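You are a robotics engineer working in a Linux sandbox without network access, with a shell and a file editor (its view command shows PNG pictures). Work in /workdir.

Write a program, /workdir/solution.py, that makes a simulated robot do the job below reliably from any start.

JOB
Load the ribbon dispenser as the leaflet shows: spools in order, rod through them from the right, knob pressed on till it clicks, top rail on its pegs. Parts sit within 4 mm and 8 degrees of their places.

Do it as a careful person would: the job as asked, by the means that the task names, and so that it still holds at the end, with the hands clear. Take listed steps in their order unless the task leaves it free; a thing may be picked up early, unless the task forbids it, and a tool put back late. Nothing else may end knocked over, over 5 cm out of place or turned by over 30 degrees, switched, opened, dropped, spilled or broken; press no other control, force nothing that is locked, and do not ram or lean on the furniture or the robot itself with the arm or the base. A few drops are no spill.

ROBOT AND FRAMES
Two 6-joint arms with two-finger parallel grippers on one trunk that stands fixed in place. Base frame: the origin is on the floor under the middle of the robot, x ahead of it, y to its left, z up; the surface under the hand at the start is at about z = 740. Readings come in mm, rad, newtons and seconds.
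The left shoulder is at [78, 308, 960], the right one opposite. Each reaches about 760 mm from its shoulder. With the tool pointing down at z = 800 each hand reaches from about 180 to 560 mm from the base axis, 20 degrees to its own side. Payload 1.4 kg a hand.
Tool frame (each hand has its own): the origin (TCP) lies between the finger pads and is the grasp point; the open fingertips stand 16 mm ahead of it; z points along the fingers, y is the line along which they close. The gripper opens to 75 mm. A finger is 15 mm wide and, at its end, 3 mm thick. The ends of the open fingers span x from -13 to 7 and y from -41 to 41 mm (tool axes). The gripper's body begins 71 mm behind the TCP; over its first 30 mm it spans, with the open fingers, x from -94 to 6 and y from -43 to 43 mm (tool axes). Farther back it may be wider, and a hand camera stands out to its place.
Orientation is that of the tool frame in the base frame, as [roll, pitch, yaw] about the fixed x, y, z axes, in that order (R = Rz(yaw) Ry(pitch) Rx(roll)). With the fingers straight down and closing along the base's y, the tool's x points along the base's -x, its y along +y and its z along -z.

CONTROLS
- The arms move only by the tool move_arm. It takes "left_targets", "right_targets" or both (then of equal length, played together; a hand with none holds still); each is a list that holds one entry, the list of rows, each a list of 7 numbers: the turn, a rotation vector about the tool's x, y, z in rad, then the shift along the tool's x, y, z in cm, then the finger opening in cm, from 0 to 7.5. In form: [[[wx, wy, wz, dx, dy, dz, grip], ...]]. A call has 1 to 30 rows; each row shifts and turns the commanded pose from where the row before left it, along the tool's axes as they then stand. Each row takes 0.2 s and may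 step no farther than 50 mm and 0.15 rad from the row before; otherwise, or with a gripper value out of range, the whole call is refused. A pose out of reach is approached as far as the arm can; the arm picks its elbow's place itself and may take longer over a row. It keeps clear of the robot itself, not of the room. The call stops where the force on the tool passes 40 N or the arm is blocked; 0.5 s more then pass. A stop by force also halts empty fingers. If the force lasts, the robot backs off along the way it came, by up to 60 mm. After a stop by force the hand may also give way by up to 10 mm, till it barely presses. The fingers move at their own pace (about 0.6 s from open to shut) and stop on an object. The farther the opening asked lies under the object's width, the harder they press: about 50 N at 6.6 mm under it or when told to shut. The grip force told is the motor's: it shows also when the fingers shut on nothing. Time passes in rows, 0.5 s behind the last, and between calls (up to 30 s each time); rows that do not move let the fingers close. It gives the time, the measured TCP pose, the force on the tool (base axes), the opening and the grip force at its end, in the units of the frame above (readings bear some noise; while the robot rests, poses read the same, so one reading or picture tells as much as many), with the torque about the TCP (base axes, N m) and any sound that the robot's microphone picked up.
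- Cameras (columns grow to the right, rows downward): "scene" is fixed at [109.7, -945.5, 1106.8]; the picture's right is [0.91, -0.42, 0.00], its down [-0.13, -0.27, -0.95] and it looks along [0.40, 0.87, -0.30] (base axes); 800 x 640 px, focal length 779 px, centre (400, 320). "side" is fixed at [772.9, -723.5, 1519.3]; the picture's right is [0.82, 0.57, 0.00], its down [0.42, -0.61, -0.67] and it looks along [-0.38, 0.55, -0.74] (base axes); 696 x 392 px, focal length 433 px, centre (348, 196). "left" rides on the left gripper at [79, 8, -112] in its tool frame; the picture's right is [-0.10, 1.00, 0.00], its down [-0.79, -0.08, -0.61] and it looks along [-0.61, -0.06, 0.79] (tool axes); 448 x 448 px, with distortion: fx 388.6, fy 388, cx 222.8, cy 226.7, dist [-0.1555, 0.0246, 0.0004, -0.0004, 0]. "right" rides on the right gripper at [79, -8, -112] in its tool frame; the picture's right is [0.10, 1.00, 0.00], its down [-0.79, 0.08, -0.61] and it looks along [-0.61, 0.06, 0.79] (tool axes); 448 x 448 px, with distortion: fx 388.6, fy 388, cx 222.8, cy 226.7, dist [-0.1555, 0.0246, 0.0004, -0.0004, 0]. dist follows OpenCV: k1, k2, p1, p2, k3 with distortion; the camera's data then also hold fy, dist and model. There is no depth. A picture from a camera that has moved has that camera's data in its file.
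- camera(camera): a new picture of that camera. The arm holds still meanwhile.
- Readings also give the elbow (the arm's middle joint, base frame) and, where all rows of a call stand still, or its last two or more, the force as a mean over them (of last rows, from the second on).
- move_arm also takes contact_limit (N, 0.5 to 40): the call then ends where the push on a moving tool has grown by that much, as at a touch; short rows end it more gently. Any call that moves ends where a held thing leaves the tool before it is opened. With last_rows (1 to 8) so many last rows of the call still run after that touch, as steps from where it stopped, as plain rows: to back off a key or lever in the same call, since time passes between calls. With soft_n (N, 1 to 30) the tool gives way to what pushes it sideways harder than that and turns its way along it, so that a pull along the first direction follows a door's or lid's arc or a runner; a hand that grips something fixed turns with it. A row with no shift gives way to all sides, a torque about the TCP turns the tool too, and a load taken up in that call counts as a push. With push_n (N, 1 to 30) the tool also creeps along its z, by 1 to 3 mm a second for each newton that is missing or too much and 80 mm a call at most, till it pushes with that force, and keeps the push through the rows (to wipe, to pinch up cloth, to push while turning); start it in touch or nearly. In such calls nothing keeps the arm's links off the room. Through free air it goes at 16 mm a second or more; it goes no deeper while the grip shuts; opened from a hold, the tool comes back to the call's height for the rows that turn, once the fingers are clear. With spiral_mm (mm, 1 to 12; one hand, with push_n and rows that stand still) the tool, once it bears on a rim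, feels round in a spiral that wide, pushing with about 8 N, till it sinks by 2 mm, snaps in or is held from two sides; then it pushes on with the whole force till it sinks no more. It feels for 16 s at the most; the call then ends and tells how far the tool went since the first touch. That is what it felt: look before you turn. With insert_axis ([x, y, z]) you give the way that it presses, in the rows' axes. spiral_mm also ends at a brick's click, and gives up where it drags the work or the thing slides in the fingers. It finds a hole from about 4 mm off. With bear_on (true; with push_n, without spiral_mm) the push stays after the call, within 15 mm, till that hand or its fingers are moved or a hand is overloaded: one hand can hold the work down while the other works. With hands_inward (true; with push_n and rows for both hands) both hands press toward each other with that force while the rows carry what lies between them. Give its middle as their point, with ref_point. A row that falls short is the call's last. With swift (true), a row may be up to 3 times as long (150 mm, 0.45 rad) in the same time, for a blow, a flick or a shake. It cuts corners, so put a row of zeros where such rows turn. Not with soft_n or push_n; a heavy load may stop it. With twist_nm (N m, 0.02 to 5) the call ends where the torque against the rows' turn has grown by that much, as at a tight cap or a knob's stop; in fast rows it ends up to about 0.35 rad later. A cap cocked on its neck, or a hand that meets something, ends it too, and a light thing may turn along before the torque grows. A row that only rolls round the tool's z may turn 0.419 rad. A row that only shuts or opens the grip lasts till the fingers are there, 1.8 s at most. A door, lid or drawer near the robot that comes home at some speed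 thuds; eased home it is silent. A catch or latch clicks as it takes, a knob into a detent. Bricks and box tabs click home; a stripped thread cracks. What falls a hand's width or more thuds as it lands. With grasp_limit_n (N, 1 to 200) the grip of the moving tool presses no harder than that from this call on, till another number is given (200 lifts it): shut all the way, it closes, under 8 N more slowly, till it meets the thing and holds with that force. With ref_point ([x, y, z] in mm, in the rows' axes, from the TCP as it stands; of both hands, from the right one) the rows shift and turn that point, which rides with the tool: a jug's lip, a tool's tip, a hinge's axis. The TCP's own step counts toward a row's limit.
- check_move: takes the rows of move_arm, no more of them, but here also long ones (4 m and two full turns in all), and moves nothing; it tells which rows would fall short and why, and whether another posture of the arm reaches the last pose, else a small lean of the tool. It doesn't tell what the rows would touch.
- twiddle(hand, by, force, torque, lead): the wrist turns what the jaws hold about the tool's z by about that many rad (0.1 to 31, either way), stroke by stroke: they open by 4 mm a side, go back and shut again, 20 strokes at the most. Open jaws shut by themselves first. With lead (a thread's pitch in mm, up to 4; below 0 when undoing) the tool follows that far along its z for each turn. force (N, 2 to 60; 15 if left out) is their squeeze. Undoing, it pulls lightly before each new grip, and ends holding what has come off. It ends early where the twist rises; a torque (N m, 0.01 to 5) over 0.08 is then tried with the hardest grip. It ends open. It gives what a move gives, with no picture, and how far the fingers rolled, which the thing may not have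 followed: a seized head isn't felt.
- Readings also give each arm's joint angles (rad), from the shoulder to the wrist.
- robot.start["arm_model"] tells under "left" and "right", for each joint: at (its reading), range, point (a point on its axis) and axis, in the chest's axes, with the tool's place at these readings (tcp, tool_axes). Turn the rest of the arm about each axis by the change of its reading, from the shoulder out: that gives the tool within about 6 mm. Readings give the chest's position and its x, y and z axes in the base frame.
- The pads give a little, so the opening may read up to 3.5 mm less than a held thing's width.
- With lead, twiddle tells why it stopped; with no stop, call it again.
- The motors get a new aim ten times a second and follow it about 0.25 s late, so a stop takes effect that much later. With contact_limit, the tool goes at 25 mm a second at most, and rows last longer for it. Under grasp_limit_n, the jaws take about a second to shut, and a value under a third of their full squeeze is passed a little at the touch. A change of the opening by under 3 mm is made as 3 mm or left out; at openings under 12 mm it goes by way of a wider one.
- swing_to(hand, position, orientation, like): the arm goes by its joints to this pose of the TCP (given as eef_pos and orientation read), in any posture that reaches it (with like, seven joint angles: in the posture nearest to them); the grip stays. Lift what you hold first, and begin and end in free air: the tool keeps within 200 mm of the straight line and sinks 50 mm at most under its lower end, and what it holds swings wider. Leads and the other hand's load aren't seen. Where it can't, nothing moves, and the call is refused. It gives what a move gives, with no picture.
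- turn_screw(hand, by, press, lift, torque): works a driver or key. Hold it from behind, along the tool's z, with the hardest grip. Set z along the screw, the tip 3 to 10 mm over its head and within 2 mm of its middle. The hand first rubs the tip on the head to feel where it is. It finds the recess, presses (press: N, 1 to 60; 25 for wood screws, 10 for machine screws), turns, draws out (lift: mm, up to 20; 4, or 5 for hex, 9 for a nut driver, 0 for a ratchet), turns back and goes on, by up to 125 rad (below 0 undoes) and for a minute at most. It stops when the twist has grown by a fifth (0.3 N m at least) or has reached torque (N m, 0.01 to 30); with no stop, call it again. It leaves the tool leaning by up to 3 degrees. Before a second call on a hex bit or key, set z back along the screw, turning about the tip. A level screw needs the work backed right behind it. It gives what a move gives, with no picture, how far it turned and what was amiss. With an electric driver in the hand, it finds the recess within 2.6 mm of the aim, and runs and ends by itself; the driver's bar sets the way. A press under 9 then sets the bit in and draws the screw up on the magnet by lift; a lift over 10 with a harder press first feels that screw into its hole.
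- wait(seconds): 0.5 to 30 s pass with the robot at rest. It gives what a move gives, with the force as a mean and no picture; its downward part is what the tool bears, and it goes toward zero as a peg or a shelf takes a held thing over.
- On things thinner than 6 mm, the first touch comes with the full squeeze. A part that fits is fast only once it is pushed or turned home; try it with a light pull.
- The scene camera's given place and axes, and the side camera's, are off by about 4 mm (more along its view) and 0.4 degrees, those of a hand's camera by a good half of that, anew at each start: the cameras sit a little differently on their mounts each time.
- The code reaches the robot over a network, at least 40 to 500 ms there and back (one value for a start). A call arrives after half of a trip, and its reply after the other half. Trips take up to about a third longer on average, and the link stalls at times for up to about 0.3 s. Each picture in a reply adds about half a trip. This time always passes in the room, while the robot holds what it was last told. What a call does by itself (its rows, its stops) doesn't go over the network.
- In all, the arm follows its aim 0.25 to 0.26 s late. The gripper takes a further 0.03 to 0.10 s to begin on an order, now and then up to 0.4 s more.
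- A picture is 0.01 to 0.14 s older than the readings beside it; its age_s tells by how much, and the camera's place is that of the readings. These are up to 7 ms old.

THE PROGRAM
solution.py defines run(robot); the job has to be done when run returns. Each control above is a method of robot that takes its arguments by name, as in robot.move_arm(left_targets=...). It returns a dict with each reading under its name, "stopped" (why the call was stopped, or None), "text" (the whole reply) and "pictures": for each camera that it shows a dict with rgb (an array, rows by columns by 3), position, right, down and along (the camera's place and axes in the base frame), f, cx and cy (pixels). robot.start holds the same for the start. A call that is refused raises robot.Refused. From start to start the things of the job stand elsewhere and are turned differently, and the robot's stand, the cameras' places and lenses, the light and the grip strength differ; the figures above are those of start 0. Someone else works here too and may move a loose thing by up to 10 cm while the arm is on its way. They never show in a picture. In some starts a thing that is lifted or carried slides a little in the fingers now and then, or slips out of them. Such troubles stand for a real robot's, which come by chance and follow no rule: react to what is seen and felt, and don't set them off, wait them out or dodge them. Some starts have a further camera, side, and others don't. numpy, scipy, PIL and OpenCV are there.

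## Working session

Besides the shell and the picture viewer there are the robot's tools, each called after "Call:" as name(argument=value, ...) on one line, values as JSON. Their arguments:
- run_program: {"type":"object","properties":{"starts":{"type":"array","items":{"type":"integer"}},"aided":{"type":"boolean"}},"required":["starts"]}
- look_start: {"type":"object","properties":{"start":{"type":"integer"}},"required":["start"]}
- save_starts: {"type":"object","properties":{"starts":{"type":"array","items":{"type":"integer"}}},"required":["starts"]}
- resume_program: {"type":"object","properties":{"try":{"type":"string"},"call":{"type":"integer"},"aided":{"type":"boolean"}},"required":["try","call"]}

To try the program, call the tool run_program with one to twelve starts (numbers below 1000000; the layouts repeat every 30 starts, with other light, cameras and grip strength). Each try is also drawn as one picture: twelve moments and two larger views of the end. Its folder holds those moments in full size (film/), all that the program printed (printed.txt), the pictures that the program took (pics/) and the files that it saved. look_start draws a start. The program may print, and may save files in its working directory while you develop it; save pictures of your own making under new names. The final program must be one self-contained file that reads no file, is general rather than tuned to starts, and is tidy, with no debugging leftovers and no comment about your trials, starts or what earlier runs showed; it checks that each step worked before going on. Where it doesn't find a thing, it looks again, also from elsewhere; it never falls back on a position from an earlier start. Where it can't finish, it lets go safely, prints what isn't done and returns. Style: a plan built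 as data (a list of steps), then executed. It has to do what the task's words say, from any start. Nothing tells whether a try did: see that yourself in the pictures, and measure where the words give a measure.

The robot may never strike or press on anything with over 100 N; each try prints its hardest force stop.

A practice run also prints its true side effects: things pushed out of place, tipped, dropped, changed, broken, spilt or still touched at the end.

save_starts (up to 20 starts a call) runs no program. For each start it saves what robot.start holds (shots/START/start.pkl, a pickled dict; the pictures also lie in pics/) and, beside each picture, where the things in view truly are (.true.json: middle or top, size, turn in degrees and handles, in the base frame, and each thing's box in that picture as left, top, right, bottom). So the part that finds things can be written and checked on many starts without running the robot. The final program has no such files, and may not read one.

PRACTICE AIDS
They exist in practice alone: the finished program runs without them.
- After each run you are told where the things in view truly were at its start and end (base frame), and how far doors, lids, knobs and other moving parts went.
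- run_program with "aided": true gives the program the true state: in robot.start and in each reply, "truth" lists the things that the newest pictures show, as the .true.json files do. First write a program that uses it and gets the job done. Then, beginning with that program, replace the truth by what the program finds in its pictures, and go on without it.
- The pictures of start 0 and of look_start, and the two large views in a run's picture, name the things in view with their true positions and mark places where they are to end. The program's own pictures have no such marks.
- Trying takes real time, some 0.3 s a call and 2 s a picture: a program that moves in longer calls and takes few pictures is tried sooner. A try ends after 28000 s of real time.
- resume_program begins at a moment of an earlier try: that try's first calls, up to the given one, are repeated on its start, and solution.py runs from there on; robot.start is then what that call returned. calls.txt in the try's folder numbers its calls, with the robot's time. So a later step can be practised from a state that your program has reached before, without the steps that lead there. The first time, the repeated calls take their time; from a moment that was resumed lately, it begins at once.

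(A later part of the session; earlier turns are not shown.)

```bash
cd /workdir; cat src/c_arm.py
```

```text
# --------------------------------------------------------------------------------------------- the arms

OPEN = 75.0
SAFE_HEIGHT = 130.0
HAND_CORNERS = [(x, y, z) for x, z in ((0, 16), (-94, -71), (92, -112)) for y in (-30, 30)]
FRICTION = np.array([0.3, 0.8, 0.6, 0.46, 0.48, 0.45]) * DEG
AS_MM = np.array([1, 1, 1, 200, 200, 200])


class Chain:
    """An arm's joints as the robot describes them, in the base frame."""

    def __init__(self, model, chest):
        self.used = np.linalg.norm(model["axis"], axis=1) > 0.5
        self.rest, self.range, points, axes = (np.array(model[key], float)[self.used]
                                               for key in ("at", "range", "point", "axis"))
        self.points, self.axes = points + chest, unit(axes)
        self.tool = pose(np.add(model["tcp"], chest), turn(rotvec(np.transpose(model["tool_axes"]))))

    def forward(self, q):
        """The tool's pose, and how it moves with each joint."""
        T, points, axes = np.eye(4), [], []
        for point, axis, angle in zip(self.points, self.axes, q - self.rest):
            points.append(apply(T, point))
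            axes.append(T[:3, :3] @ axis)
            R = turn(axis * angle)
            T = T @ pose(point - R @ point, R)
        T = T @ self.tool
        return T, np.c_[np.cross(axes, T[:3, 3] - points), axes].T


def solve_joints(forward, target, q, limits):
    """The joint angles near q at which forward gives the target, or None."""
    for _ in range(40):
        T, J = forward(q)
        error, J = gap(T, target) * AS_MM, J * AS_MM[:, None]
        if norm(error) < 0.02:
            return q
        step = np.linalg.solve(J.T @ J + 25 * np.eye(6), J.T @ error)
        q = np.clip(q + step * min(1, 0.5 / np.abs(step).max()), *limits.T)
    return None


class Calibration:
    """Where a hand truly is for given joint angles: a Kalman filter that learns from the hand's pictures.

    Its state has six rows: the stand's offset, the joints' zeros, their sag, their slack, the tool's
    offset, and what is left over, which fades as the hand moves on.
    """
    LEFT_OVER = np.array([0.5, 0.5, 0.5, 0.002, 0.002, 0.002])

    def __init__(self, chain, board):
        self.chain, self.board = chain, board
        self.state = np.array([(0, 0, 4, 0, -DEG, 0), np.zeros(6), np.array([0, 0.6, -0.3, 1.1, 0.9, 0.1]) * DEG,
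                               np.array([-0.1, 0, 0, 0, -0.1, -0.1]) * DEG, np.zeros(6), np.zeros(6)])
        doubt = np.r_[10, 10, 4, 0.007, 0.007, 0.02, [0.012] * 3, [0.04] * 3, [0.007] * 6, [0.0012] * 6,
                      1.5, 1.5, 1.5, 0.008, 0.008, 0.008, self.LEFT_OVER]
        self.covariance = np.diag(doubt ** 2)

    @property
    def slack(self):
        return self.state[3]

    def load(self, q):
        return -self.chain.forward(q)[1][2] / 400

    def forward(self, q):
        stand, zero, sag, _, tool, left_over = self.state
        T, J = self.chain.forward(q + zero + sag * self.load(q))
        frame = nudged(np.eye(4), stand) @ inverse(self.board)
        return nudged(frame @ T @ nudged(np.eye(4), tool), left_over), np.kron(np.eye(2), frame[:3, :3]) @ J

    def sensitivity(self, q, way, eye):
        """How the pose of the hand's camera depends on the state."""
        T, J = self.forward(q)
        return carried(eye - T[:3, 3]) @ np.c_[carried(T[:3, 3]), J, J * self.load(q), J * way,
                                               np.kron(np.eye(2), T[:3, :3]), np.eye(6)]

    def fade(self, distance):
        kept = np.exp(-distance / 60)
        scale = np.r_[np.ones(30), [kept] * 6]
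        self.state[5] *= kept
        self.covariance *= np.outer(scale, scale)
        self.covariance[30:, 30:] += np.diag(self.LEFT_OVER ** 2 * (1 - kept ** 2))

    def learn(self, view, q, way):
        """Corrects the view's pose and the state by the grid in the picture; tells whether it could."""
        H, expected = self.sensitivity(q, way, view.eye), view.T
        before = H @ self.covariance @ H.T + np.diag(np.square(0.3 * self.LEFT_OVER))
        after = pose_from_grid(view, before)
        if after is not None:
            gain = self.covariance @ H.T @ np.linalg.inv(before)
            self.state += (gain @ gap(expected, view.T)).reshape(6, 6)
            self.covariance -= gain @ (before - after) @ gain.T
        return after is not None


class Arm:
    """One arm, steered by where its hand truly is."""

    def __init__(self, robot, name, board):
        self.robot, self.name, self.side = robot, name, 1 if name == "left" else -1
        self.chain = Chain(robot.start["arm_model"][name], robot.start["chest position"])
        self.calibration = Calibration(self.chain, board)
        self.motors, self.way, self.lead, self.bias = self.chain.rest, np.zeros(6), np.zeros(6), np.zeros(6)
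        self.read(robot.start)
        self.aim, self.goal, self.grip = self.told, self.joints, OPEN
        self.told_mount = self.mount = inverse(self.told) @ View(robot.start["pictures"][name]).T
        self.held, self.in_hand = None, np.eye(4)

    def read(self, reply):
        value = {key.removeprefix(self.name + "_"): item for key, item in reply.items()}
        self.opening, self.force = value["grip_width"], np.array(value["force"])
        self.follow(pose(value["eef_pos"], Rotation.from_euler("xyz", value["orientation"]).as_matrix()),
                    np.array(value["joint angles"])[self.chain.used])

    def follow(self, told, rough_angles):
        """Takes the motors' angles from the told pose, which is read more finely than they are."""
        T, J = self.chain.forward(rough_angles)
        self.told, J = told, J * AS_MM[:, None]
        motors = rough_angles + np.linalg.solve(J.T @ J + 100 * np.eye(6), J.T @ (gap(T, told) * AS_MM))
        self.calibration.fade(norm(J @ (motors - self.motors)) + 0.5)
        self.way = np.clip(self.way + (motors - self.motors) / (0.1 * DEG), -1, 1)
        self.motors = motors

    @property
    def joints(self):
        return self.motors + self.calibration.slack * self.way

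    @property
    def T(self):
        return self.calibration.forward(self.joints)[0]

    def look(self):
        """A new picture from the hand's camera, placed in the board's frame."""
        view = View(self.robot.camera(camera=self.name)["pictures"][self.name])
        self.follow(view.T @ inverse(self.told_mount), self.motors)
        view.T = self.T @ self.mount
        view.mask_hand(self.mount, self.opening)
        view.on_grid = self.calibration.learn(view, self.joints, self.way)
        view.balance()
        return view

    def solve(self, target, near=None, margin=0.08):
        return solve_joints(self.calibration.forward, target, self.chain.rest if near is None else near,
                            self.chain.range + (margin, -margin))

    def reaches(self, *targets):
        """Whether the hand gets to all the targets and stays clear of the robot's stand there."""
        corners = np.vstack([apply(self.calibration.board @ T, HAND_CORNERS) for T in targets])
        clear = ((corners[:, 0] > 160) | (corners[:, 2] > 880)).all()
        return clear and all(self.solve(T) is not None for T in targets)

    def first_in_reach(self, targets, rise=0.0):
        for T in targets:
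            if self.reaches(T, shifted(T, rise * Z)):
                return T
        raise Trouble(f"the {self.name} hand can't reach far enough")

    def above(self, T, height):
        """T raised to the height, and drawn toward the shoulder as far as the reach asks."""
        T = shifted(T, max(height - T[2, 3], 0) * Z)
        inward = unit((apply(inverse(self.calibration.board), self.chain.points[0]) - T[:3, 3]) * (1, 1, 0))
        choices = (shifted(T, drawn * inward) for drawn in (0, 15, 30, -20, 50, -40, 80))
        return next((choice for choice in choices if self.solve(choice, margin=0.04) is not None), T)

    def line(self, target, step):
        """Joint angles along the straight way to the target, at most step mm apart."""
        start, q, path = self.calibration.forward(self.goal)[0], self.goal, []
        whole = gap(start, target)
        for share in eased(max(norm(whole[:3]), norm(whole[3:]) * 300), step):
            q = self.solve(nudged(start, share * whole), q, margin=0.02)
            if q is None:
                raise Trouble(f"the {self.name} hand can't reach far enough")
            path.append(q)
        return path

    def swing(self, target):
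        """Joint angles along the joints' own way to the target."""
        last = self.solve(target, margin=0.02)
        if last is None:
            raise Trouble(f"the {self.name} hand can't reach far enough")
        change = last - self.goal
        return [self.goal + share * change for share in eased(400 * norm(change), 45)]

    def led(self, path):
        """Aims for the motors that lead each joint along the path by its friction."""
        aims = []
        for q in path:
            self.lead = np.clip(self.lead + (q - self.goal) / (0.05 * DEG), -1, 1)
            aims.append(q + (FRICTION - self.calibration.slack) * self.lead)
            self.goal = q
        return aims

    def shaken(self, path, strength):
        """Aims along the path with a tremor that keeps the joints from sticking and then dies away."""
        swings = np.r_[[strength] * (len(path) - 1), np.linspace(strength, 0.5, 12), 0]
        swings *= (-1) ** np.arange(len(swings))[::-1]
        self.goal, self.lead = path[-1], np.zeros(6)
        return [q + self.bias + swing * FRICTION * (1, 1, -1, 1, 1, 1)
                for q, swing in zip(path + path[-1:] * 12, swings)]

    def rows(self, aims):
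        rows = []
        for q in aims:
            start = self.aim
            whole = gap(start, self.chain.forward(q)[0])
            count = int(max(norm(whole[:3]) / 48, norm(whole[3:]) / 0.145)) + 1
            for k in range(count):
                aim = nudged(start, whole * (k + 1) / count)
                step, self.aim = inverse(self.aim) @ aim, aim
                rows.append([*rotvec(step[:3, :3]).tolist(), *(step[:3, 3] / 10).tolist(), self.grip / 10])
        return rows

    def route(self, target, height=SAFE_HEIGHT):
        """Aims that take the hand to the target, over the top of all that stands on the board."""
        start = self.calibration.forward(self.goal)[0]
        up, over = self.above(start, height), self.above(target, height)
        rise = self.line(up, 30)
        goal, self.goal = self.goal, rise[-1]
        try:
            try:
                across = self.line(over, 45)
            except Trouble:
                across = self.swing(over)
            self.goal = across[-1]
            path = rise + across + self.line(target, 30)
        finally:
            self.goal = goal
        return self.led(path)

    def go(self, target, height=SAFE_HEIGHT):
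        play({self: self.route(target, height)})
        self.check_arrival()

    def move(self, target, step=25.0):
        play({self: self.led(self.line(target, step))})

    def check_arrival(self):
        miss = norm(gap(self.T, self.calibration.forward(self.goal)[0])[:3])
        if miss > 15:
            raise Trouble(f"the {self.name} hand stopped {miss:.0f} mm short of its aim")

    def ease(self, target, step=1.5, strength=2.0):
        """Goes slowly and straight to the target, trembling, so that what it holds can find its way."""
        play({self: self.shaken(self.line(target, step), strength)})
        self.way = np.zeros(6)

    def settle(self, target, within=0.8):
        """Comes to rest at a near target in free air, as close as the joints allow."""
        for _ in range(4):
            self.ease(target, 6.0, 2.8)
            self.bias += 0.6 * np.clip(self.goal - self.joints, -0.5 * DEG, 0.5 * DEG)
            if norm(gap(self.T, target) * (1, 1, 0.6, 80, 80, 80)) < within:
                break

    def set_grip(self, opening, **options):
        self.grip = opening
        call({self: [[0] * 6 + [opening / 10]] * 2}, **options)


def eased(length, step):
    """Shares of a way, at most step mm apart, that start and end gently."""
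    count = int(np.ceil(1.5 * length / step + 0.01))
    times = np.arange(1, count + 1) / count
    return times * times * (3 - 2 * times)


def call(rows, **options):
    """One call of move_arm with the rows of one arm or of both; gives the reply's text."""
    robot = next(iter(rows)).robot
    reply = robot.move_arm(**{f"{arm.name}_targets": [part] for arm, part in rows.items()}, **options)
    for arm in rows:
        arm.read(reply)
        if reply["stopped"]:
            arm.aim, arm.goal = arm.told, arm.joints
    if reply["stopped"]:
        raise Trouble(f"the move was stopped: {reply['stopped']}")
    return reply["text"]


def play(aims, **options):
    """Sends one arm or both together through their motors' aims; gives the text of the replies."""
    rows = {arm: arm.rows(part) for arm, part in aims.items()}
    count = max(map(len, rows.values()))
    rows = {arm: part + [[0] * 6 + [arm.grip / 10]] * (count - len(part)) for arm, part in rows.items()}
    return " ".join(call({arm: part[k:k + 30] for arm, part in rows.items()}, **options) for k in range(0, count, 30))


def hand_pose(place, yaw, tilt=0.0, lean=0.0):
    """Fingers down, with the camera looking along yaw; tilt swings them that way, lean to the left of it."""
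    return pose(place, turn(Z * yaw) @ turn(X * lean) @ turn(Y * (np.pi - tilt)))


def tip_pose(place, yaw, tilt=0.0):
    """The hand's pose that has the middle of its fingertips at the place."""
    return hand_pose(place, yaw, tilt) @ pose((-0.4, 0, -16))


def view_pose(spot, distance, yaw, tilt=0.0, lean=0.0):
    """The hand's pose from which its camera sees the spot at that distance, clear of the fingers."""
    return hand_pose(spot, yaw, tilt, lean) @ pose((0.39 * distance - 79, 0, 112 - 0.92 * distance))
```

```bash
cd /workdir; cat src/d_job.py src/z_debug.py tmp/exp5.py
```

```text
# -------------------------------------------------------------------------------------------- the bench

ORDER = ("red", "black", "pink", "green", "white", "blue")
SPOOLS = {colour: spool_model(colour) for colour in (*ORDER, "yellow")}
PARTS = (DISPENSER, ROD, KNOB, RAIL, *SPOOLS.values())
SURE = 0.25


class Bench:
    """The two arms, the fixed camera and where the parts were last seen."""

    def __init__(self, robot):
        self.robot, self.arms, self.places = robot, [], {}

    def scene(self):
        view = View(self.robot.camera(camera="scene")["pictures"]["scene"])
        view.T = self.scene_pose
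        view.balance()
        return view

    def others(self, model):
        """All parts but this one, as they may hide it."""
        places = {**self.places, **{arm.held: arm.T @ arm.in_hand for arm in self.arms if arm.held}}
        return [(other.shapes, T) for other, T in places.items() if other is not model]

    def note(self, model, fit):
        """Keeps a sure fit as the part's place, turned the way round that it was; tells whether it was sure."""
        if fit.merit >= SURE:
            before = yaw_of(self.places.get(model, np.eye(4)))
            self.places[model] = flat_pose(*fit.T[:3, 3], before + wrapped(yaw_of(fit.T) - before, model.turn_span))
        return fit.merit >= SURE

    def follow(self, model, views):
        """Measures the part at or near its last place; tells whether it is there."""
        place, others = self.places[model], self.others(model)
        fit = measure(model, views, place, others=others)
        if fit.merit < 0.4 or fit.support < 0.6:
            fit = max(fit, find(model, views, model.stances, place[:2, 3], (110, 110), others), key=lambda f: f.merit)
        return self.note(model, fit)

    def survey(self, models):
        """Looks over the whole board with both hands and the fixed camera for the parts."""
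        views = []
        for x, y, yaws in ((-70, 320, (90, 0, -90)), (70, 300, (0,)), (50, 190, (90, 45)), (0, 45, (90,))):
            play({arm: arm.route(sight(arm, (x, y * arm.side, 0), 300, -arm.side * DEG * np.array(yaws)))
                  for arm in self.arms})
            views += [arm.look() for arm in self.arms]
        views.append(self.scene())
        missing = [model.name for model in models
                   if not self.note(model, find(model, views, model.stances, np.zeros(2), BOARD_HALF))]
        if missing:
            raise Trouble(f"can't find the {', the '.join(missing)}")

    def park(self, *arms):
        play({arm: arm.route(inverse(self.board) @ hand_pose((300, 470 * arm.side, 940), 0.3 * arm.side))
              for arm in arms})


def sight(arm, spot, distance, yaws):
    """A pose within reach from which the arm's camera sees the spot."""
    slants = ((10, 0), (20, 0), (0, 0), (15, 15), (15, -15), (-10, 0), (30, 0), (30, 30), (30, -30))
    return arm.first_in_reach(view_pose(spot, distance, yaw, tilt * DEG, lean * DEG)
                              for tilt, lean in slants for yaw in yaws)


def rolled(T, grasp):
    """The hand's poses for a grasp on a round part at T, from upright on to ever more leaning."""
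    return (T @ pose(R=turn(-Y * lean * DEG)) @ grasp for lean in (0, 8, 15, -8, 22, -15, 30))


def take(bench, arm, model, choose, width, force):
    """Looks at the part from close by, grips it at the pose that choose gives for its place, and lifts it."""
    for _ in range(4):
        place = bench.places[model]
        grasp = choose(place)
        arm.go(arm.above(grasp @ pose(-40 * Z), grasp[2, 3] + 65))
        if not bench.follow(model, [arm.look()]):
            bench.survey([model])
        elif norm(gap(place, bench.places[model]) * AS_MM / (1, 1, 1, 4, 4, 4)) < 8:
            break
    else:
        raise Trouble(f"the {model.name} isn't where it was seen")
    grasp = bench.places[model] @ inverse(place) @ grasp
    arm.move(shifted(grasp, 10 * Z))
    arm.settle(grasp)
    if not bench.note(model, measure(model, [arm.look()], bench.places[model], others=bench.others(model))):
        raise Trouble(f"the {model.name} doesn't show between the fingers")
    arm.in_hand = inverse(arm.T) @ bench.places[model]
    arm.in_hand[1, 3] = 0
    arm.set_grip(0, grasp_limit_n=force)
    if not width - 5 < arm.opening < width + 2:
        raise Trouble(f"the fingers closed to {arm.opening:.0f} mm on the {model.name}, not to {width:.0f}")
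    arm.held = model


def check_hold(bench, arm, views, freedom):
    """Measures anew how the held part sits in the hand."""
    fit = measure(arm.held, views, arm.T @ arm.in_hand, freedom, axes=arm.T[:3, :3], others=bench.others(arm.held))
    if fit.merit < SURE:
        raise Trouble(f"the {arm.held.name} doesn't show in the hand")
    arm.in_hand = inverse(arm.T) @ fit.T


def let_go(bench, arm, opening=OPEN):
    if arm.held:
        bench.places[arm.held], arm.held = arm.T @ arm.in_hand, None
    arm.set_grip(opening)


# -------------------------------------------------------------------------------------------- the steps

SPOOL_GRASPS = [tip_pose((0, 2.6, -8), -90 * DEG), *[tip_pose((0, 0, -8), -90 * DEG, 22 * DEG)] * 4,
                tip_pose((0, 1, -6), -90 * DEG, 32 * DEG)]
ROD_GRASP = tip_pose((0, -99, -8), -90 * DEG, -10 * DEG)
KNOB_GRASP = tip_pose((0, -3.5, -8), -90 * DEG, 42 * DEG)
RAIL_GRASP = tip_pose((0, 0, -4.5), 90 * DEG)


def get_bearings(bench):
    view = View(bench.robot.camera(camera="scene")["pictures"]["scene"])
    told, board = view.T, find_board(view)
    if board is None:
        raise Trouble("the board doesn't show")
    view.T = inverse(board) @ told
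    doubt = carried(view.eye) @ np.diag(np.square([8, 8, 4, 0.01, 0.01, 0.02])) @ carried(view.eye).T
    pose_from_grid(view, doubt + np.diag(np.square([4, 4, 4, 0.005, 0.005, 0.005])))
    board, bench.scene_pose = told @ inverse(view.T), view.T
    bench.board = flat_pose(*board[:2, 3], BOARD_TOP, yaw_of(board))
    bench.left, bench.right = bench.arms = [Arm(bench.robot, name, bench.board) for name in ("left", "right")]
    for arm in bench.arms:
        arm.mount = camera_mount(View(bench.robot.start["pictures"][arm.name]), arm.mount, arm.opening)
    bench.survey(PARTS)


def seat(dispenser, slot):
    return dispenser @ pose((0, (2.5 - slot) * SLOT_PITCH, AXIS_HEIGHT))


def room_around(bench, T, half):
    """How far the nearest other part stays from a rectangle at T."""
    points = np.vstack([apply(inverse(T) @ place, model.surface[0]) for model, place in bench.places.items()
                        if model is not DISPENSER])
    return np.linalg.norm(np.maximum(np.abs(points[:, :2]) - half, 0), axis=1).min()


def workable(bench, D, spare=0.0):
    """Whether both hands can do all their work on a dispenser at D, with so many mm to spare."""
    def within(arm, *poses):
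        return arm.reaches(*(shifted(T, spare * way) for T in poses for way in ((X - Y, Y - X) if spare else (X,))))

    def spool_poses(slot, height):
        lean = pose(R=turn(-Y * 15 * DEG))
        return [shifted(seat(D, slot) @ lean @ SPOOL_GRASPS[slot], rise * Z) for rise in (0, height)]

    return (abs(yaw_of(D)) < 8 * DEG and room_around(bench, D, (40, 95)) > 20 + spare
            and within(bench.left, *spool_poses(0, 70), *spool_poses(5, 55))
            and within(bench.left, D @ pose((0, 110, AXIS_HEIGHT)) @ KNOB_GRASP)
            and within(bench.right, *(D @ pose((0, y, AXIS_HEIGHT)) @ ROD_GRASP for y in (20, -225)))
            and within(bench.right, *(D @ pose(z * Z) @ RAIL_GRASP for z in (78, 105))))


def work_place(bench):
    handy = apply(inverse(bench.board), (370, -90, BOARD_TOP))
    places = sorted((flat_pose(x, y, 0) for x in range(-100, 41, 15) for y in range(-45, 76, 15)),
                    key=lambda T: norm(T[:3, 3] - handy))
    for spare in (8.0, 3.0, 0.0):
        for T in places:
            if workable(bench, T, spare):
                return T
    raise Trouble("there is no place for the dispenser that both hands reach")


def divider_grasps(arm, D):
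    """Grasps across the three middle dividers, in the dispenser's frame, that the arm reaches."""
    for side in (0, np.pi):
        grasps = (flat_pose(0, 0, 0, side) @ tip_pose((-2, 0, 22), 0, tilt * DEG) for tilt in (0, 15, 30))
        yield from [grasp for grasp in grasps if arm.reaches(D @ grasp, D @ grasp @ pose(-50 * Z))][:1]


def label_shows(view, D):
    """Whether the side of the dispenser that faces the camera bears the red label."""
    side = np.sign(apply(inverse(D), view.eye)[0])
    uv, ok = view.project(apply(D, [(40 * side, y, z) for y in range(-16, 17, 2) for z in (4, 7, 10)]))
    if ok.mean() < 0.5:
        raise Trouble("the dispenser's side is out of view")
    return view.pick(view.likeness("red"), uv[ok]).mean() > 0.2


def look_at_dispenser(bench):
    """Measures the dispenser from one of its long sides and finds out which side is its front."""
    arm = bench.right
    for _ in range(3):
        D = bench.places[DISPENSER]
        yaw = wrapped(yaw_of(D) - 0.4, np.pi) + 0.4
        arm.go(sight(arm, apply(D, 15 * Z), 260, (yaw, wrapped(yaw + np.pi))))
        view = arm.look()
        if not bench.follow(DISPENSER, [view]):
            bench.survey([DISPENSER])
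        elif norm(gap(D, bench.places[DISPENSER]) * AS_MM / (1, 1, 1, 2, 2, 2)) < 20:
            D = bench.places[DISPENSER]
            if label_shows(view, D) != (apply(inverse(D), view.eye)[0] < 0):
                D = bench.places[DISPENSER] = D @ flat_pose(0, 0, 0, np.pi)
            return D
    raise Trouble("the dispenser isn't where it was seen")


def carry_plan(bench, D, goal):
    """A grasp, and the dispenser's way to the goal or as far round toward it as the wrist turns."""
    arm, plans = bench.right, []
    middles = sorted((flat_pose(x, y, 0) for x in range(-60, 61, 20) for y in range(-40, 61, 20)),
                     key=lambda T: norm(T[:3, 3] - goal[:3, 3]) - 8 * min(room_around(bench, T, (0, 0)), 130))
    for grasp, middle, way_round in ((g, m, w) for g in divider_grasps(arm, D) for m in middles[:2] for w in (1, -1)):
        whole = way_round * (-way_round * yaw_of(D) % (2 * np.pi))
        way = [D]
        for yaw in yaw_of(D) + np.linspace(0, whole, int(abs(whole) / 0.25) + 2):
            if not arm.reaches(flat_pose(*middle[:2, 3], 16, yaw) @ grasp):
                break
            way.append(flat_pose(*middle[:2, 3], 0, yaw))
        else:
            way += [goal] * arm.reaches(goal @ grasp, goal @ pose(60 * Z) @ grasp)
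        plans.append((10 * abs(yaw_of(way[-1])) + (way[-1] is not goal) + 0.01 * len(way), grasp, way))
    if not plans:
        raise Trouble("the dispenser is out of reach")
    return min(plans, key=lambda plan: plan[0])[1:]


def set_up_dispenser(bench):
    arm = bench.right
    bench.park(bench.left)
    for _ in range(4):
        D = look_at_dispenser(bench)
        if workable(bench, D):
            return bench.park(arm)
        grasp, way = carry_plan(bench, D, work_place(bench))
        take(bench, arm, DISPENSER, lambda T: T @ grasp, 57, 30)
        arm.move(shifted(arm.T, 18 * Z), step=8)
        play({arm: [aim for T in way[1:] for aim in arm.led(arm.line(shifted(T, 18 * Z) @ grasp, 30))]})
        arm.move(way[-1] @ grasp, step=4)
        let_go(bench, arm)
    raise Trouble("the dispenser doesn't get to face the robot")


def load_spool(bench, colour, slot):
    arm, spool, grasp = bench.left, SPOOLS[colour], SPOOL_GRASPS[slot]
    if arm.held is not spool:
        take(bench, arm, spool, lambda T: arm.first_in_reach(rolled(T, grasp), 45), 50, 18)
        arm.in_hand = arm.in_hand @ pose(R=turn(Y * rotvec(grasp[:3, :3] @ arm.in_hand[:3, :3])[1]).T)
    target = seat(bench.places[DISPENSER], slot)
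    lean = inverse(target) @ arm.first_in_reach(rolled(target, inverse(arm.in_hand)), 55) @ arm.in_hand

    def hand(aside, rise):
        return seat(bench.places[DISPENSER], slot) @ pose((0, aside, rise)) @ lean @ inverse(arm.in_hand)

    def offset():
        return apply(inverse(seat(bench.places[DISPENSER], slot)), (arm.T @ arm.in_hand)[:3, 3])

    aside = (-8, -4, -4, -4, -4, 2)[slot]
    for rise in (65, 19):
        if rise > 20:
            arm.go(arm.above(hand(aside, rise), 0))
        else:
            arm.move(hand(aside, 24), step=12)
            arm.settle(hand(0, rise))
        view = arm.look()
        check_hold(bench, arm, [view], [3, 0.5, 3, 0.02, 0.06, 0.02])
        if not bench.follow(DISPENSER, [view]):
            raise Trouble("the dispenser isn't where it was seen")
    arm.settle(hand(0, 16.5), within=0.6)
    for aside in (0, 1.5, -1.5, 3, -3):
        arm.ease(hand(aside, 9))
        log("enter", aside, offset())
        if offset()[2] < 11.5:
            break
    else:
        raise Trouble(f"the {spool.name} stays on top of a divider")
    arm.ease(hand(0, 4 if slot == 5 else 0), step=3)
    log("seated", offset())
    let_go(bench, arm, 64)
    arm.grip = OPEN
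    arm.move(shifted(arm.T, (0, -2 if slot == 0 else 0, 45)), step=15)
    view = arm.look()
    fit = measure(spool, [view], seat(bench.places[DISPENSER], slot), others=bench.others(spool))
    log("placed", gap(seat(bench.places[DISPENSER], slot), fit.T) * U, fit.support, fit.merit)
    bench.places[spool] = fit.T


import pickle,traceback
np.set_printoptions(precision=2,suppress=True,linewidth=170)
U=np.array([1,1,1,57.3,57.3,57.3])
SAVED=[];NOW=[0,0]
def log(*a):
    with open('log.txt','a') as f: print('%d/%.0f'%tuple(NOW),*[('%.2f'%x if isinstance(x,float) else x) for x in a],file=f)
def keep(v,tag=''):
    pickle.dump(dict(v.__dict__,maps={},rgb=v.rgb.astype('u1'),tag=tag,fits=None),open('v%03d.pkl'%len(SAVED),'wb'));v.k=len(SAVED);SAVED.append(tag)
_look=Arm.look
def look(self):
    b=self.T;t=self.told;v=_look(self);NOW[0]+=1;v.hand=self.T;v.opening=self.opening;v.mount=self.mount;keep(v,self.name)
    log(' look',v.k,self.name,v.on_grid,(gap(b,self.T)*U).round(1),'creep %.1f'%norm(gap(t,self.told)[:3]),'at',self.T[:3,3].round(),'grip',self.opening);return v
Arm.look=look
_scene=Bench.scene
def scene(self):
    v=_scene(self);NOW[0]+=1;keep(v,'scene');log(' scene',v.k);return v
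Bench.scene=scene
_call=call
def call(rows,**o):
    NOW[0]+=1
    t=_call(rows,**o);NOW[1]=float(t.split()[1])
    for l in t.split('\n'):
        if not l.startswith(('time','left_','right_','chest','left joints','right joints')):log('  TEXT',l)
    return t
_measure=measure;DEPTH=[0]
def record(m,views,f):
    with open('fits.pkl','ab') as o:pickle.dump((m.name,[v.k for v in views],f.T,f.support,f.merit),o)
def measure(m,views,guess,*a,**o):
    f=_measure(m,views,guess,*a,**o)
    if not DEPTH[0]:log('  fit',m.name,(gap(guess,f.T)*U).round(1),'sup',f.support,'merit',float(f.merit),'n',f.points);record(m,views,f)
    return f
_find=find
def find(m,views,*a,**o):
    DEPTH[0]+=1;f=_find(m,views,*a,**o);DEPTH[0]-=1
    log('  FIND',m.name,f.T[:3,3].round(1),'yaw',float(yaw_of(f.T)/DEG),'sup',f.support,'merit',float(f.merit));record(m,views,f);return f
def run(robot):
    b=Bench(robot);NOW[0]=1
    get_bearings(b);set_up_dispenser(b)
    for k,c in enumerate(ORDER):log('SPOOL',c);load_spool(b,c,k)
```

```bash
cd /workdir; sed -n 170,220p src/b_vision.py; cat tools/show.py tools/dbg.py tools/reach.py; cat runs/011_start0/log.txt | head -120; ls runs/011_start0
```

```text
    def balance(self):
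        """Takes the board's colour as the reference for all others."""
        spots = np.mgrid[-150:151:8, -370:371:8, 0:1].reshape(3, -1).T
        uv, ok = self.project(spots)
        if ok.sum() > 30:
            logs = np.log(self.pick(cv2.blur(self.rgb, (3, 3)), uv[ok]) + 10)
            tint = logs - logs.mean(1, keepdims=True)
            bluest = tint[:, 2] - tint[:, 0] >= np.percentile(tint[:, 2] - tint[:, 0], 50)
            self.grey = np.median(tint[bluest], 0) + np.percentile(logs[bluest].mean(1), 60)
            self.maps = {}

    def likeness(self, colour):
        """How much each pixel looks like the named colour, from 0 to 1."""
        if colour not in self.maps:
            logs = np.log(cv2.GaussianBlur(self.rgb, (0, 0), 0.8) + 10) - self.grey
            a, b, spread_a, spread_b, darkest, brightest = COLOURS[colour]
            level = logs.mean(2)
            far = (((logs[..., 0] - logs[..., 1] - a) / spread_a) ** 2
                   + ((logs[..., 2] - logs[..., 1] - b) / spread_b) ** 2
                   + ((level - np.clip(level, darkest, brightest)) / 0.12) ** 2)
            self.maps[colour] = (1 / (1 + (far / 2.5) ** 3)).astype(np.float32)
        return self.maps[colour]


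# ------------------------------------------------------------------- a camera's pose from the board's grid

def grid_marks(view):
    """Points on thin, faintly bright lines, and the lines' directions there."""
    level = np.log(view.rgb.mean(2) + 20)
    angles = np.arange(12) * np.pi / 12
    rows, columns = np.mgrid[-10:11, -10:11]
    ridge, offset = [], []
    for c, s in zip(np.cos(angles), np.sin(angles)):
        kernel = np.exp(-(columns * c + rows * s) ** 2 / 1.6 - (rows * c - columns * s) ** 2 / 32)
        smooth = cv2.filter2D(level, -1, kernel / kernel.sum(), borderType=cv2.BORDER_REPLICATE)
        a, b, near_a, near_b = (cv2.warpAffine(smooth, np.float32([[1, 0, -d * c], [0, 1, -d * s]]),
                                               level.shape[::-1], borderMode=cv2.BORDER_REPLICATE)
                                for d in (3, -3, 1, -1))
        ridge.append(smooth - (a + b) / 2 - np.abs(a - b) / 2)
        offset.append((near_a - near_b) / 2 / np.maximum(2 * smooth - near_a - near_b, 1e-6))
    ridge = np.array(ridge)
    best = ridge.argmax(0)
    offset = np.take_along_axis(np.array(offset), best[None], 0)[0]
    soft = cv2.GaussianBlur(view.rgb, (0, 0), 1.5)
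    plain = cv2.morphologyEx(np.log(soft.mean(2) + 20), cv2.MORPH_GRADIENT, np.ones((7, 7))) < 0.22
    grain = cv2.blur(np.abs(cv2.GaussianBlur(level, (0, 0), 0.8) - cv2.GaussianBlur(level, (0, 0), 2)), (21, 21))
    ok = ((ridge.max(0) > np.clip(1.6 * grain, 0.012, 0.024)) & (np.abs(offset) < 0.6) & plain & view.clear
          & (np.ptp(soft, axis=2) < 0.25 * (soft.max(2) + 10)))
    ok[:5] = ok[-5:] = ok[:, :5] = ok[:, -5:] = False
    _, labels, stats, _ = cv2.connectedComponentsWithStats(ok.astype(np.uint8))
    v, u = np.nonzero(ok & (stats[:, 2:4].max(1) >= 9)[labels])
from dbg import *
# show.py run scale cols k k k-k
ks=[k for a in sys.argv[4:] for k in (range(int(a.split('-')[0]),int(a.split('-')[-1])+1))]
show(sys.argv[1],ks,int(sys.argv[3]),float(sys.argv[2]))
from lib import *
import pickle,json,glob,sys,time
np.set_printoptions(precision=2,suppress=True,linewidth=170)
def draw(v,things,sc=2,col=(0,255,0),gamma=1):
    im=cv2.resize((255*(v.rgb[:,:,::-1]/255)**gamma).astype('u1'),None,fx=sc,fy=sc,interpolation=cv2.INTER_CUBIC)
    for m,T in things:
        P=np.vstack([p for s in m.shapes if s.drawn for p,_ in s.edges(apply(inverse(T),v.eye),m.spacing*.7)]);P=apply(T,P);P=P[~hidden(P,v.eye,[(a.shapes,b) for a,b in things])]
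        uv,ok=v.project(P)
        for u in uv[ok]: cv2.circle(im,(int((u[0]+.5)*sc),int((u[1]+.5)*sc)),1 if sc>1.5 else 0,col,-1)
    return im
def tile(ims,cols,out='/workdir/tmp/a.png'):
    h=max(i.shape[0] for i in ims);w=max(i.shape[1] for i in ims);M=np.zeros((-(-len(ims)//cols)*h,cols*w,3),'u1')
    for k,i in enumerate(ims): r,c=divmod(k,cols);M[r*h:r*h+i.shape[0],c*w:c*w+i.shape[1]]=i
    cv2.imwrite(out,M)
def read_pose(r,h): return pose(r[h+'_eef_pos'],Rotation.from_euler('xyz',r[h+'_orientation']).as_matrix())
def tpose(t,z=None):
    T=flat_pose(*t['centre'],np.radians(t['yaw']+90))
    if z is not None:T[2,3]=z
    return T
def shot(s):
    st=pickle.load(open(f'/workdir/shots/{s}/start.pkl','rb'));th={}
    for f in glob.glob(f'/workdir/shots/{s}/pics/*.true.json'):
        for t in json.load(open(f))['things']:th[t['name']]=t
    return st,th
U=np.array([1,1,1,57.3,57.3,57.3])
def load(run,k):
    v=View.__new__(View);v.__dict__=pickle.load(open(f'/workdir/runs/{run}/v{k:03d}.pkl','rb'));v.rgb=v.rgb.astype('f4');return v
def truth(run):
    th={t['name']:t for t in pickle.load(open(f'/workdir/runs/{run}/truth.pkl','rb'))};B=tpose(th['grey project board'],746)
    return {k:inverse(B)@tpose(t,746 if k=='ribbon dispenser' else None) for k,t in th.items()}
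def fits(run):
    out=[]
    with open(f'/workdir/runs/{run}/fits.pkl','rb') as f:
        while True:
            try:out.append(pickle.load(f))
            except EOFError:return out
def show(run,ks,cols=4,sc=1,gamma=1):
    F=fits(run);M={m.name:m for m in PARTS};ims=[]
    for k in ks:
        v=load(run,k);th={n:T for n,vs,T,_,_ in F if k in vs};im=draw(v,[(M[n],T) for n,T in th.items()],sc,gamma=gamma)
        if v.tag=='scene':im=cv2.resize(im,None,fx=.56,fy=.56,interpolation=cv2.INTER_AREA)
        else:im=np.ascontiguousarray(im[::-1,::-1])
        cv2.putText(im,str(k),(4,18),0,.6,(0,255,255),2);ims.append(im)
    tile(ims,cols)
from dbg import *
class Rb: pass
def arms_of(s):
    st,th=shot(s);rb=Rb();rb.start=st;B=tpose(th['grey project board'],746)
    return {h:Arm(rb,h,B) for h in('left','right')},B,th
if __name__=='__main__':
    A=[arms_of(s) for s in range(30)]
    print(A[0][0]['left'].chain.range)
    print([tuple(B[:2,3].astype(int).tolist()) for a,B,_ in A])
    def n(h,p,yaw,tilt,lean=0): return sum(a[h].solve(hand_pose(p,yaw*DEG,tilt*DEG,lean*DEG)) is not None for a,B,_ in A)
    for z in(120,160,200):
        print('look z',z,[(t,n('left',(-80,270,z),0,t),n('right',(-80,-270,z),0,t)) for t in(-20,-10,0,10)])
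    for p in((95,167),(95,335),(5,223)):
      for tilt in (0,22,32):
        print('spool',p,tilt,[(l,n('left',(*p,36),-90,tilt,l),n('left',(*p,110),-90,tilt,l)) for l in(0,15,30,45)])
3/12  look 0 left True [-5.8  1.2 -2.6  3.2  3.6 -0. ] creep 2.3 at [-77. 388. 149.] grip 74.90
4/12  look 1 right True [-3.3 -0.3 -2.2  1.6  1.7  2.3] creep 0.4 at [-139. -320.  151.] grip 74.90
6/18  look 2 left True [ 1.5 -1.7  1.5  0.3 -0.   0.1] creep 0.1 at [  5. 299. 155.] grip 74.90
7/18  look 3 right True [-0.9 -2.6  0.2 -0.1  0.  -0.2] creep 0.3 at [   3. -303.  154.] grip 74.90
9/25  look 4 left True [ 1.4 -0.6 -0.8 -0.  -0.1 -0.1] creep 1.8 at [ 51. 255. 153.] grip 74.90
10/25  look 5 right True [ 0.9  0.1 -0.2  0.  -0.3  0.1] creep 2.3 at [  51. -256.  154.] grip 74.90
12/29  look 6 left True [ 0.2 -0.  -1.1 -0.1 -0.  -0. ] creep 2.0 at [ -1. 111. 151.] grip 74.90
13/29  look 7 right True [-2.8  0.5 -1.2  0.   0.1  0.1] creep 2.6 at [  -4. -110.  153.] grip 74.90
14/29  scene 8
14/29   FIND dispenser [ 30. -23.  -0.] yaw 176.50 sup 0.88 merit 0.69
14/29   FIND rod [ 110.2 -239.8   19.8] yaw 0.03 sup 0.88 merit 0.76
14/29   FIND knob [-94.6 200.4  16.3] yaw 84.57 sup 0.38 merit 0.35
14/29   FIND rail [-100.  -239.8   11.3] yaw -179.99 sup 0.92 merit 0.86
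14/29   FIND red spool [ 95.  279.1  28.1] yaw -0.18 sup 0.75 merit 0.54
14/29   FIND black spool [  5.  223.1  27.8] yaw -0.04 sup 0.87 merit 0.37
14/29   FIND pink spool [ 95.  166.9  27.6] yaw 179.65 sup 0.69 merit 0.47
14/29   FIND green spool [ 95.3 335.2  27.4] yaw 0.12 sup 0.74 merit 0.51
14/29   FIND white spool [  5.1 279.   27.4] yaw -0.00 sup 0.77 merit 0.60
14/29   FIND blue spool [ 95.2 222.8  27.3] yaw 179.94 sup 0.77 merit 0.42
14/29   FIND yellow spool [  5.1 335.2  27.9] yaw 0.00 sup 0.87 merit 0.70
15/66   TEXT the left forearm leant on something, up to 7 N
16/71   TEXT the left forearm leant on something, up to 7 N
17/71  look 9 right True [-0.8  0.1 -0.   0.  -0.   0. ] creep 0.3 at [-15. -21. 135.] grip 74.90
17/71   fit dispenser [ 0.   0.1 -0.1 -0.   0.1 -0. ] sup 0.84 merit 0.69 n 575
18/74   TEXT the left forearm leant on something, up to 7 N
19/74  look 10 right True [-0.3  0.3 -0.1 -0.  -0.   0.2] creep 0.4 at [ 28. -22. 103.] grip 74.90
19/74   fit dispenser [-0.   0.   0.   0.1  0.1  0.1] sup 0.87 merit 0.68 n 584
20/76   TEXT the left forearm leant on something, up to 7 N
21/80   TEXT the left forearm leant on something, up to 9 N
22/80  look 11 right True [-0.2  0.5 -0.2 -0.  -0.   0.2] creep 0.3 at [ 28. -23.  37.] grip 74.90
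22/80   fit dispenser [-0.1 -0.  -0.   0.1  0.1 -0. ] sup 0.83 merit 0.52 n 392
23/83   TEXT the left forearm leant on something, up to 8 N
24/84   TEXT the left forearm leant on something, up to 8 N
25/91   TEXT the left forearm leant on something, up to 8 N
26/96   TEXT the left forearm leant on something, up to 8 N
27/98   TEXT the left forearm leant on something, up to 8 N
28/100   TEXT the left forearm leant on something, up to 8 N
29/107   TEXT the left forearm leant on something, up to 8 N
30/110   TEXT the left forearm leant on something, up to 8 N
31/110  look 12 right True [-0.4 -1.  -0.4 -0.   0.1  0.1] creep 1.0 at [-67.  75. 136.] grip 74.60
31/110   fit dispenser [-3.1 -0.7 -0.2  0.2 -0.4 -0.2] sup 0.81 merit 0.65 n 587
32/118   TEXT the left forearm leant on something, up to 8 N
33/121   TEXT the left forearm leant on something, up to 8 N
34/121  look 13 right True [-2.2 -2.4  0.4  0.1 -0.3 -0.1] creep 3.9 at [-33.  53. 102.] grip 74.60
34/121   fit dispenser [ 0.4 -0.  -0.3 -0.  -0.   0.3] sup 0.83 merit 0.68 n 586
35/123   TEXT the left forearm leant on something, up to 8 N
36/127   TEXT the left forearm leant on something, up to 10 N
37/131   TEXT the left forearm leant on something, up to 10 N
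38/134   TEXT the left forearm leant on something, up to 10 N
39/138   TEXT the left forearm leant on something, up to 10 N
40/138  look 14 right True [-2.6 -1.7 -0.2  0.1 -0.2  0.1] creep 4.0 at [-32.  53.  37.] grip 74.60
40/138   fit dispenser [ 0.1  0.   0.   0.1 -0.  -0. ] sup 0.84 merit 0.60 n 388
41/140   TEXT the left forearm leant on something, up to 9 N
42/142   TEXT the left forearm leant on something, up to 9 N
43/149   TEXT the left forearm leant on something, up to 9 N
44/153   TEXT the left forearm leant on something, up to 9 N
45/155   TEXT the left forearm leant on something, up to 9 N
46/157   TEXT the left forearm leant on something, up to 8 N
47/159   TEXT the left forearm leant on something, up to 9 N
48/159  look 15 right True [ 0.  -0.3 -0.6 -0.   0.   0.1] creep 0.1 at [-76.  76. 135.] grip 74.60
48/159   fit dispenser [-0.3 -1.  -0.4 -0.1 -0.   0.3] sup 0.77 merit 0.64 n 575
49/162   TEXT the left forearm leant on something, up to 9 N
50/162  look 16 right True [-0.4 -0.9 -0.9 -0.1  0.2  0. ] creep 1.5 at [-34.  75. 101.] grip 74.60
50/162   fit dispenser [ 0.5 -0.  -0.5 -0.   0.2  0. ] sup 0.84 merit 0.65 n 578
51/165   TEXT the left forearm leant on something, up to 9 N
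52/169   TEXT the left forearm leant on something, up to 10 N
53/172   TEXT the left forearm leant on something, up to 10 N
54/172  look 17 right True [-0.5 -0.1 -0.7 -0.   0.   0.2] creep 0.1 at [-32.  75.  37.] grip 74.60
54/172   fit dispenser [-0.1 -0.1 -0.1  0.   0.2  0. ] sup 0.77 merit 0.50 n 388
55/175   TEXT the left forearm leant on something, up to 9 N
56/176   TEXT the left forearm leant on something, up to 9 N
57/183   TEXT the left forearm leant on something, up to 9 N
58/187   TEXT the left forearm leant on something, up to 9 N
59/189   TEXT the left forearm leant on something, up to 9 N
60/191   TEXT the left forearm leant on something, up to 8 N
61/198   TEXT the left forearm leant on something, up to 9 N
62/202   TEXT the left forearm leant on something, up to 9 N
63/202  look 18 right True [ 0.4 -0.6 -0.1  0.  -0.   0.1] creep 0.7 at [-82.  78. 140.] grip 74.60
63/202   fit dispenser [-3.6 -0.9 -0.4  0.4 -0.2 -0.2] sup 0.83 merit 0.68 n 598
64/210   TEXT the left forearm leant on something, up to 9 N
65/213   TEXT the left forearm leant on something, up to 9 N
66/213  look 19 right True [-2.5 -2.5  0.  -0.  -0.3 -0. ] creep 3.8 at [-53.  51. 100.] grip 74.60
66/213   fit dispenser [ 0.4 -0.1 -0.4 -0.  -0.   0.4] sup 0.84 merit 0.68 n 587
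67/215   TEXT the left forearm leant on something, up to 9 N
68/219   TEXT the left forearm leant on something, up to 10 N
69/223   TEXT the left forearm leant on something, up to 10 N
70/223  look 20 right True [-2.5 -2.1 -0.2  0.1 -0.2  0.1] creep 3.9 at [-51.  52.  38.] grip 74.60
70/223   fit dispenser [ 0.1  0.  -0.   0.  -0.1 -0.1] sup 0.84 merit 0.72 n 389
71/225   TEXT the left forearm leant on something, up to 10 N
72/227   TEXT the left forearm leant on something, up to 8 N
73/234   TEXT the left forearm leant on something, up to 9 N
74/238   TEXT the left forearm leant on something, up to 9 N
75/241   TEXT the left forearm leant on something, up to 9 N
76/242   TEXT the left forearm leant on something, up to 8 N
calls.txt
film
film.png
fits.pkl
log.txt
pics
printed.txt
solution.py
v000.pkl
v001.pkl
v002.pkl
v003.pkl
v004.pkl
v005.pkl
v006.pkl
v007.pkl
v008.pkl
v009.pkl
v010.pkl
v011.pkl
v012.pkl
v013.pkl
v014.pkl
v015.pkl
v016.pkl
v017.pkl
v018.pkl
v019.pkl
v020.pkl
```

View /workdir/start0/pics/000_scene.png

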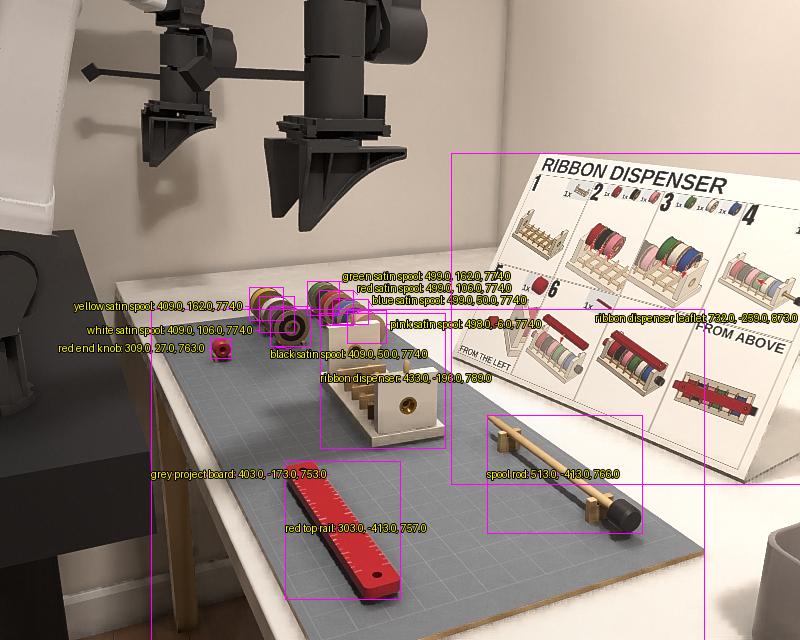

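```bash
cd /workdir/tools; python3 show.py 011_start0 1 4 9 12 15 18; cat ../runs/011_start0/printed.txt | tail -20; cat ../runs/011_start0/calls.txt | head -30
```

```text
Traceback (most recent call last):
  File "solution.py", line 1312, in run
    get_bearings(b);set_up_dispenser(b)
                    ~~~~~~~~~~~~~~~~^^^
  File "solution.py", line 1228, in set_up_dispenser
    raise Trouble("the dispenser doesn't get to face the robot")
<run_path>.Trouble: the dispenser doesn't get to face the robot
1 0.2 s camera
2 12.1 s move_arm
3 12.5 s camera
4 13.2 s camera
5 18.4 s move_arm
6 18.8 s camera
7 19.4 s camera
8 24.7 s move_arm
9 25.0 s camera
10 25.7 s camera
11 28.6 s move_arm
12 28.9 s camera
13 29.6 s camera
14 30.3 s camera
15 66.0 s move_arm
16 70.7 s move_arm
17 71.0 s camera
18 73.6 s move_arm
19 74.0 s camera
20 76.1 s move_arm
21 79.9 s move_arm
22 80.3 s camera
23 82.8 s move_arm
24 84.4 s move_arm
25 91.4 s move_arm
26 96.1 s move_arm
27 98.4 s move_arm
28 99.8 s move_arm
29 106.8 s move_arm
30 110.2 s move_arm
```

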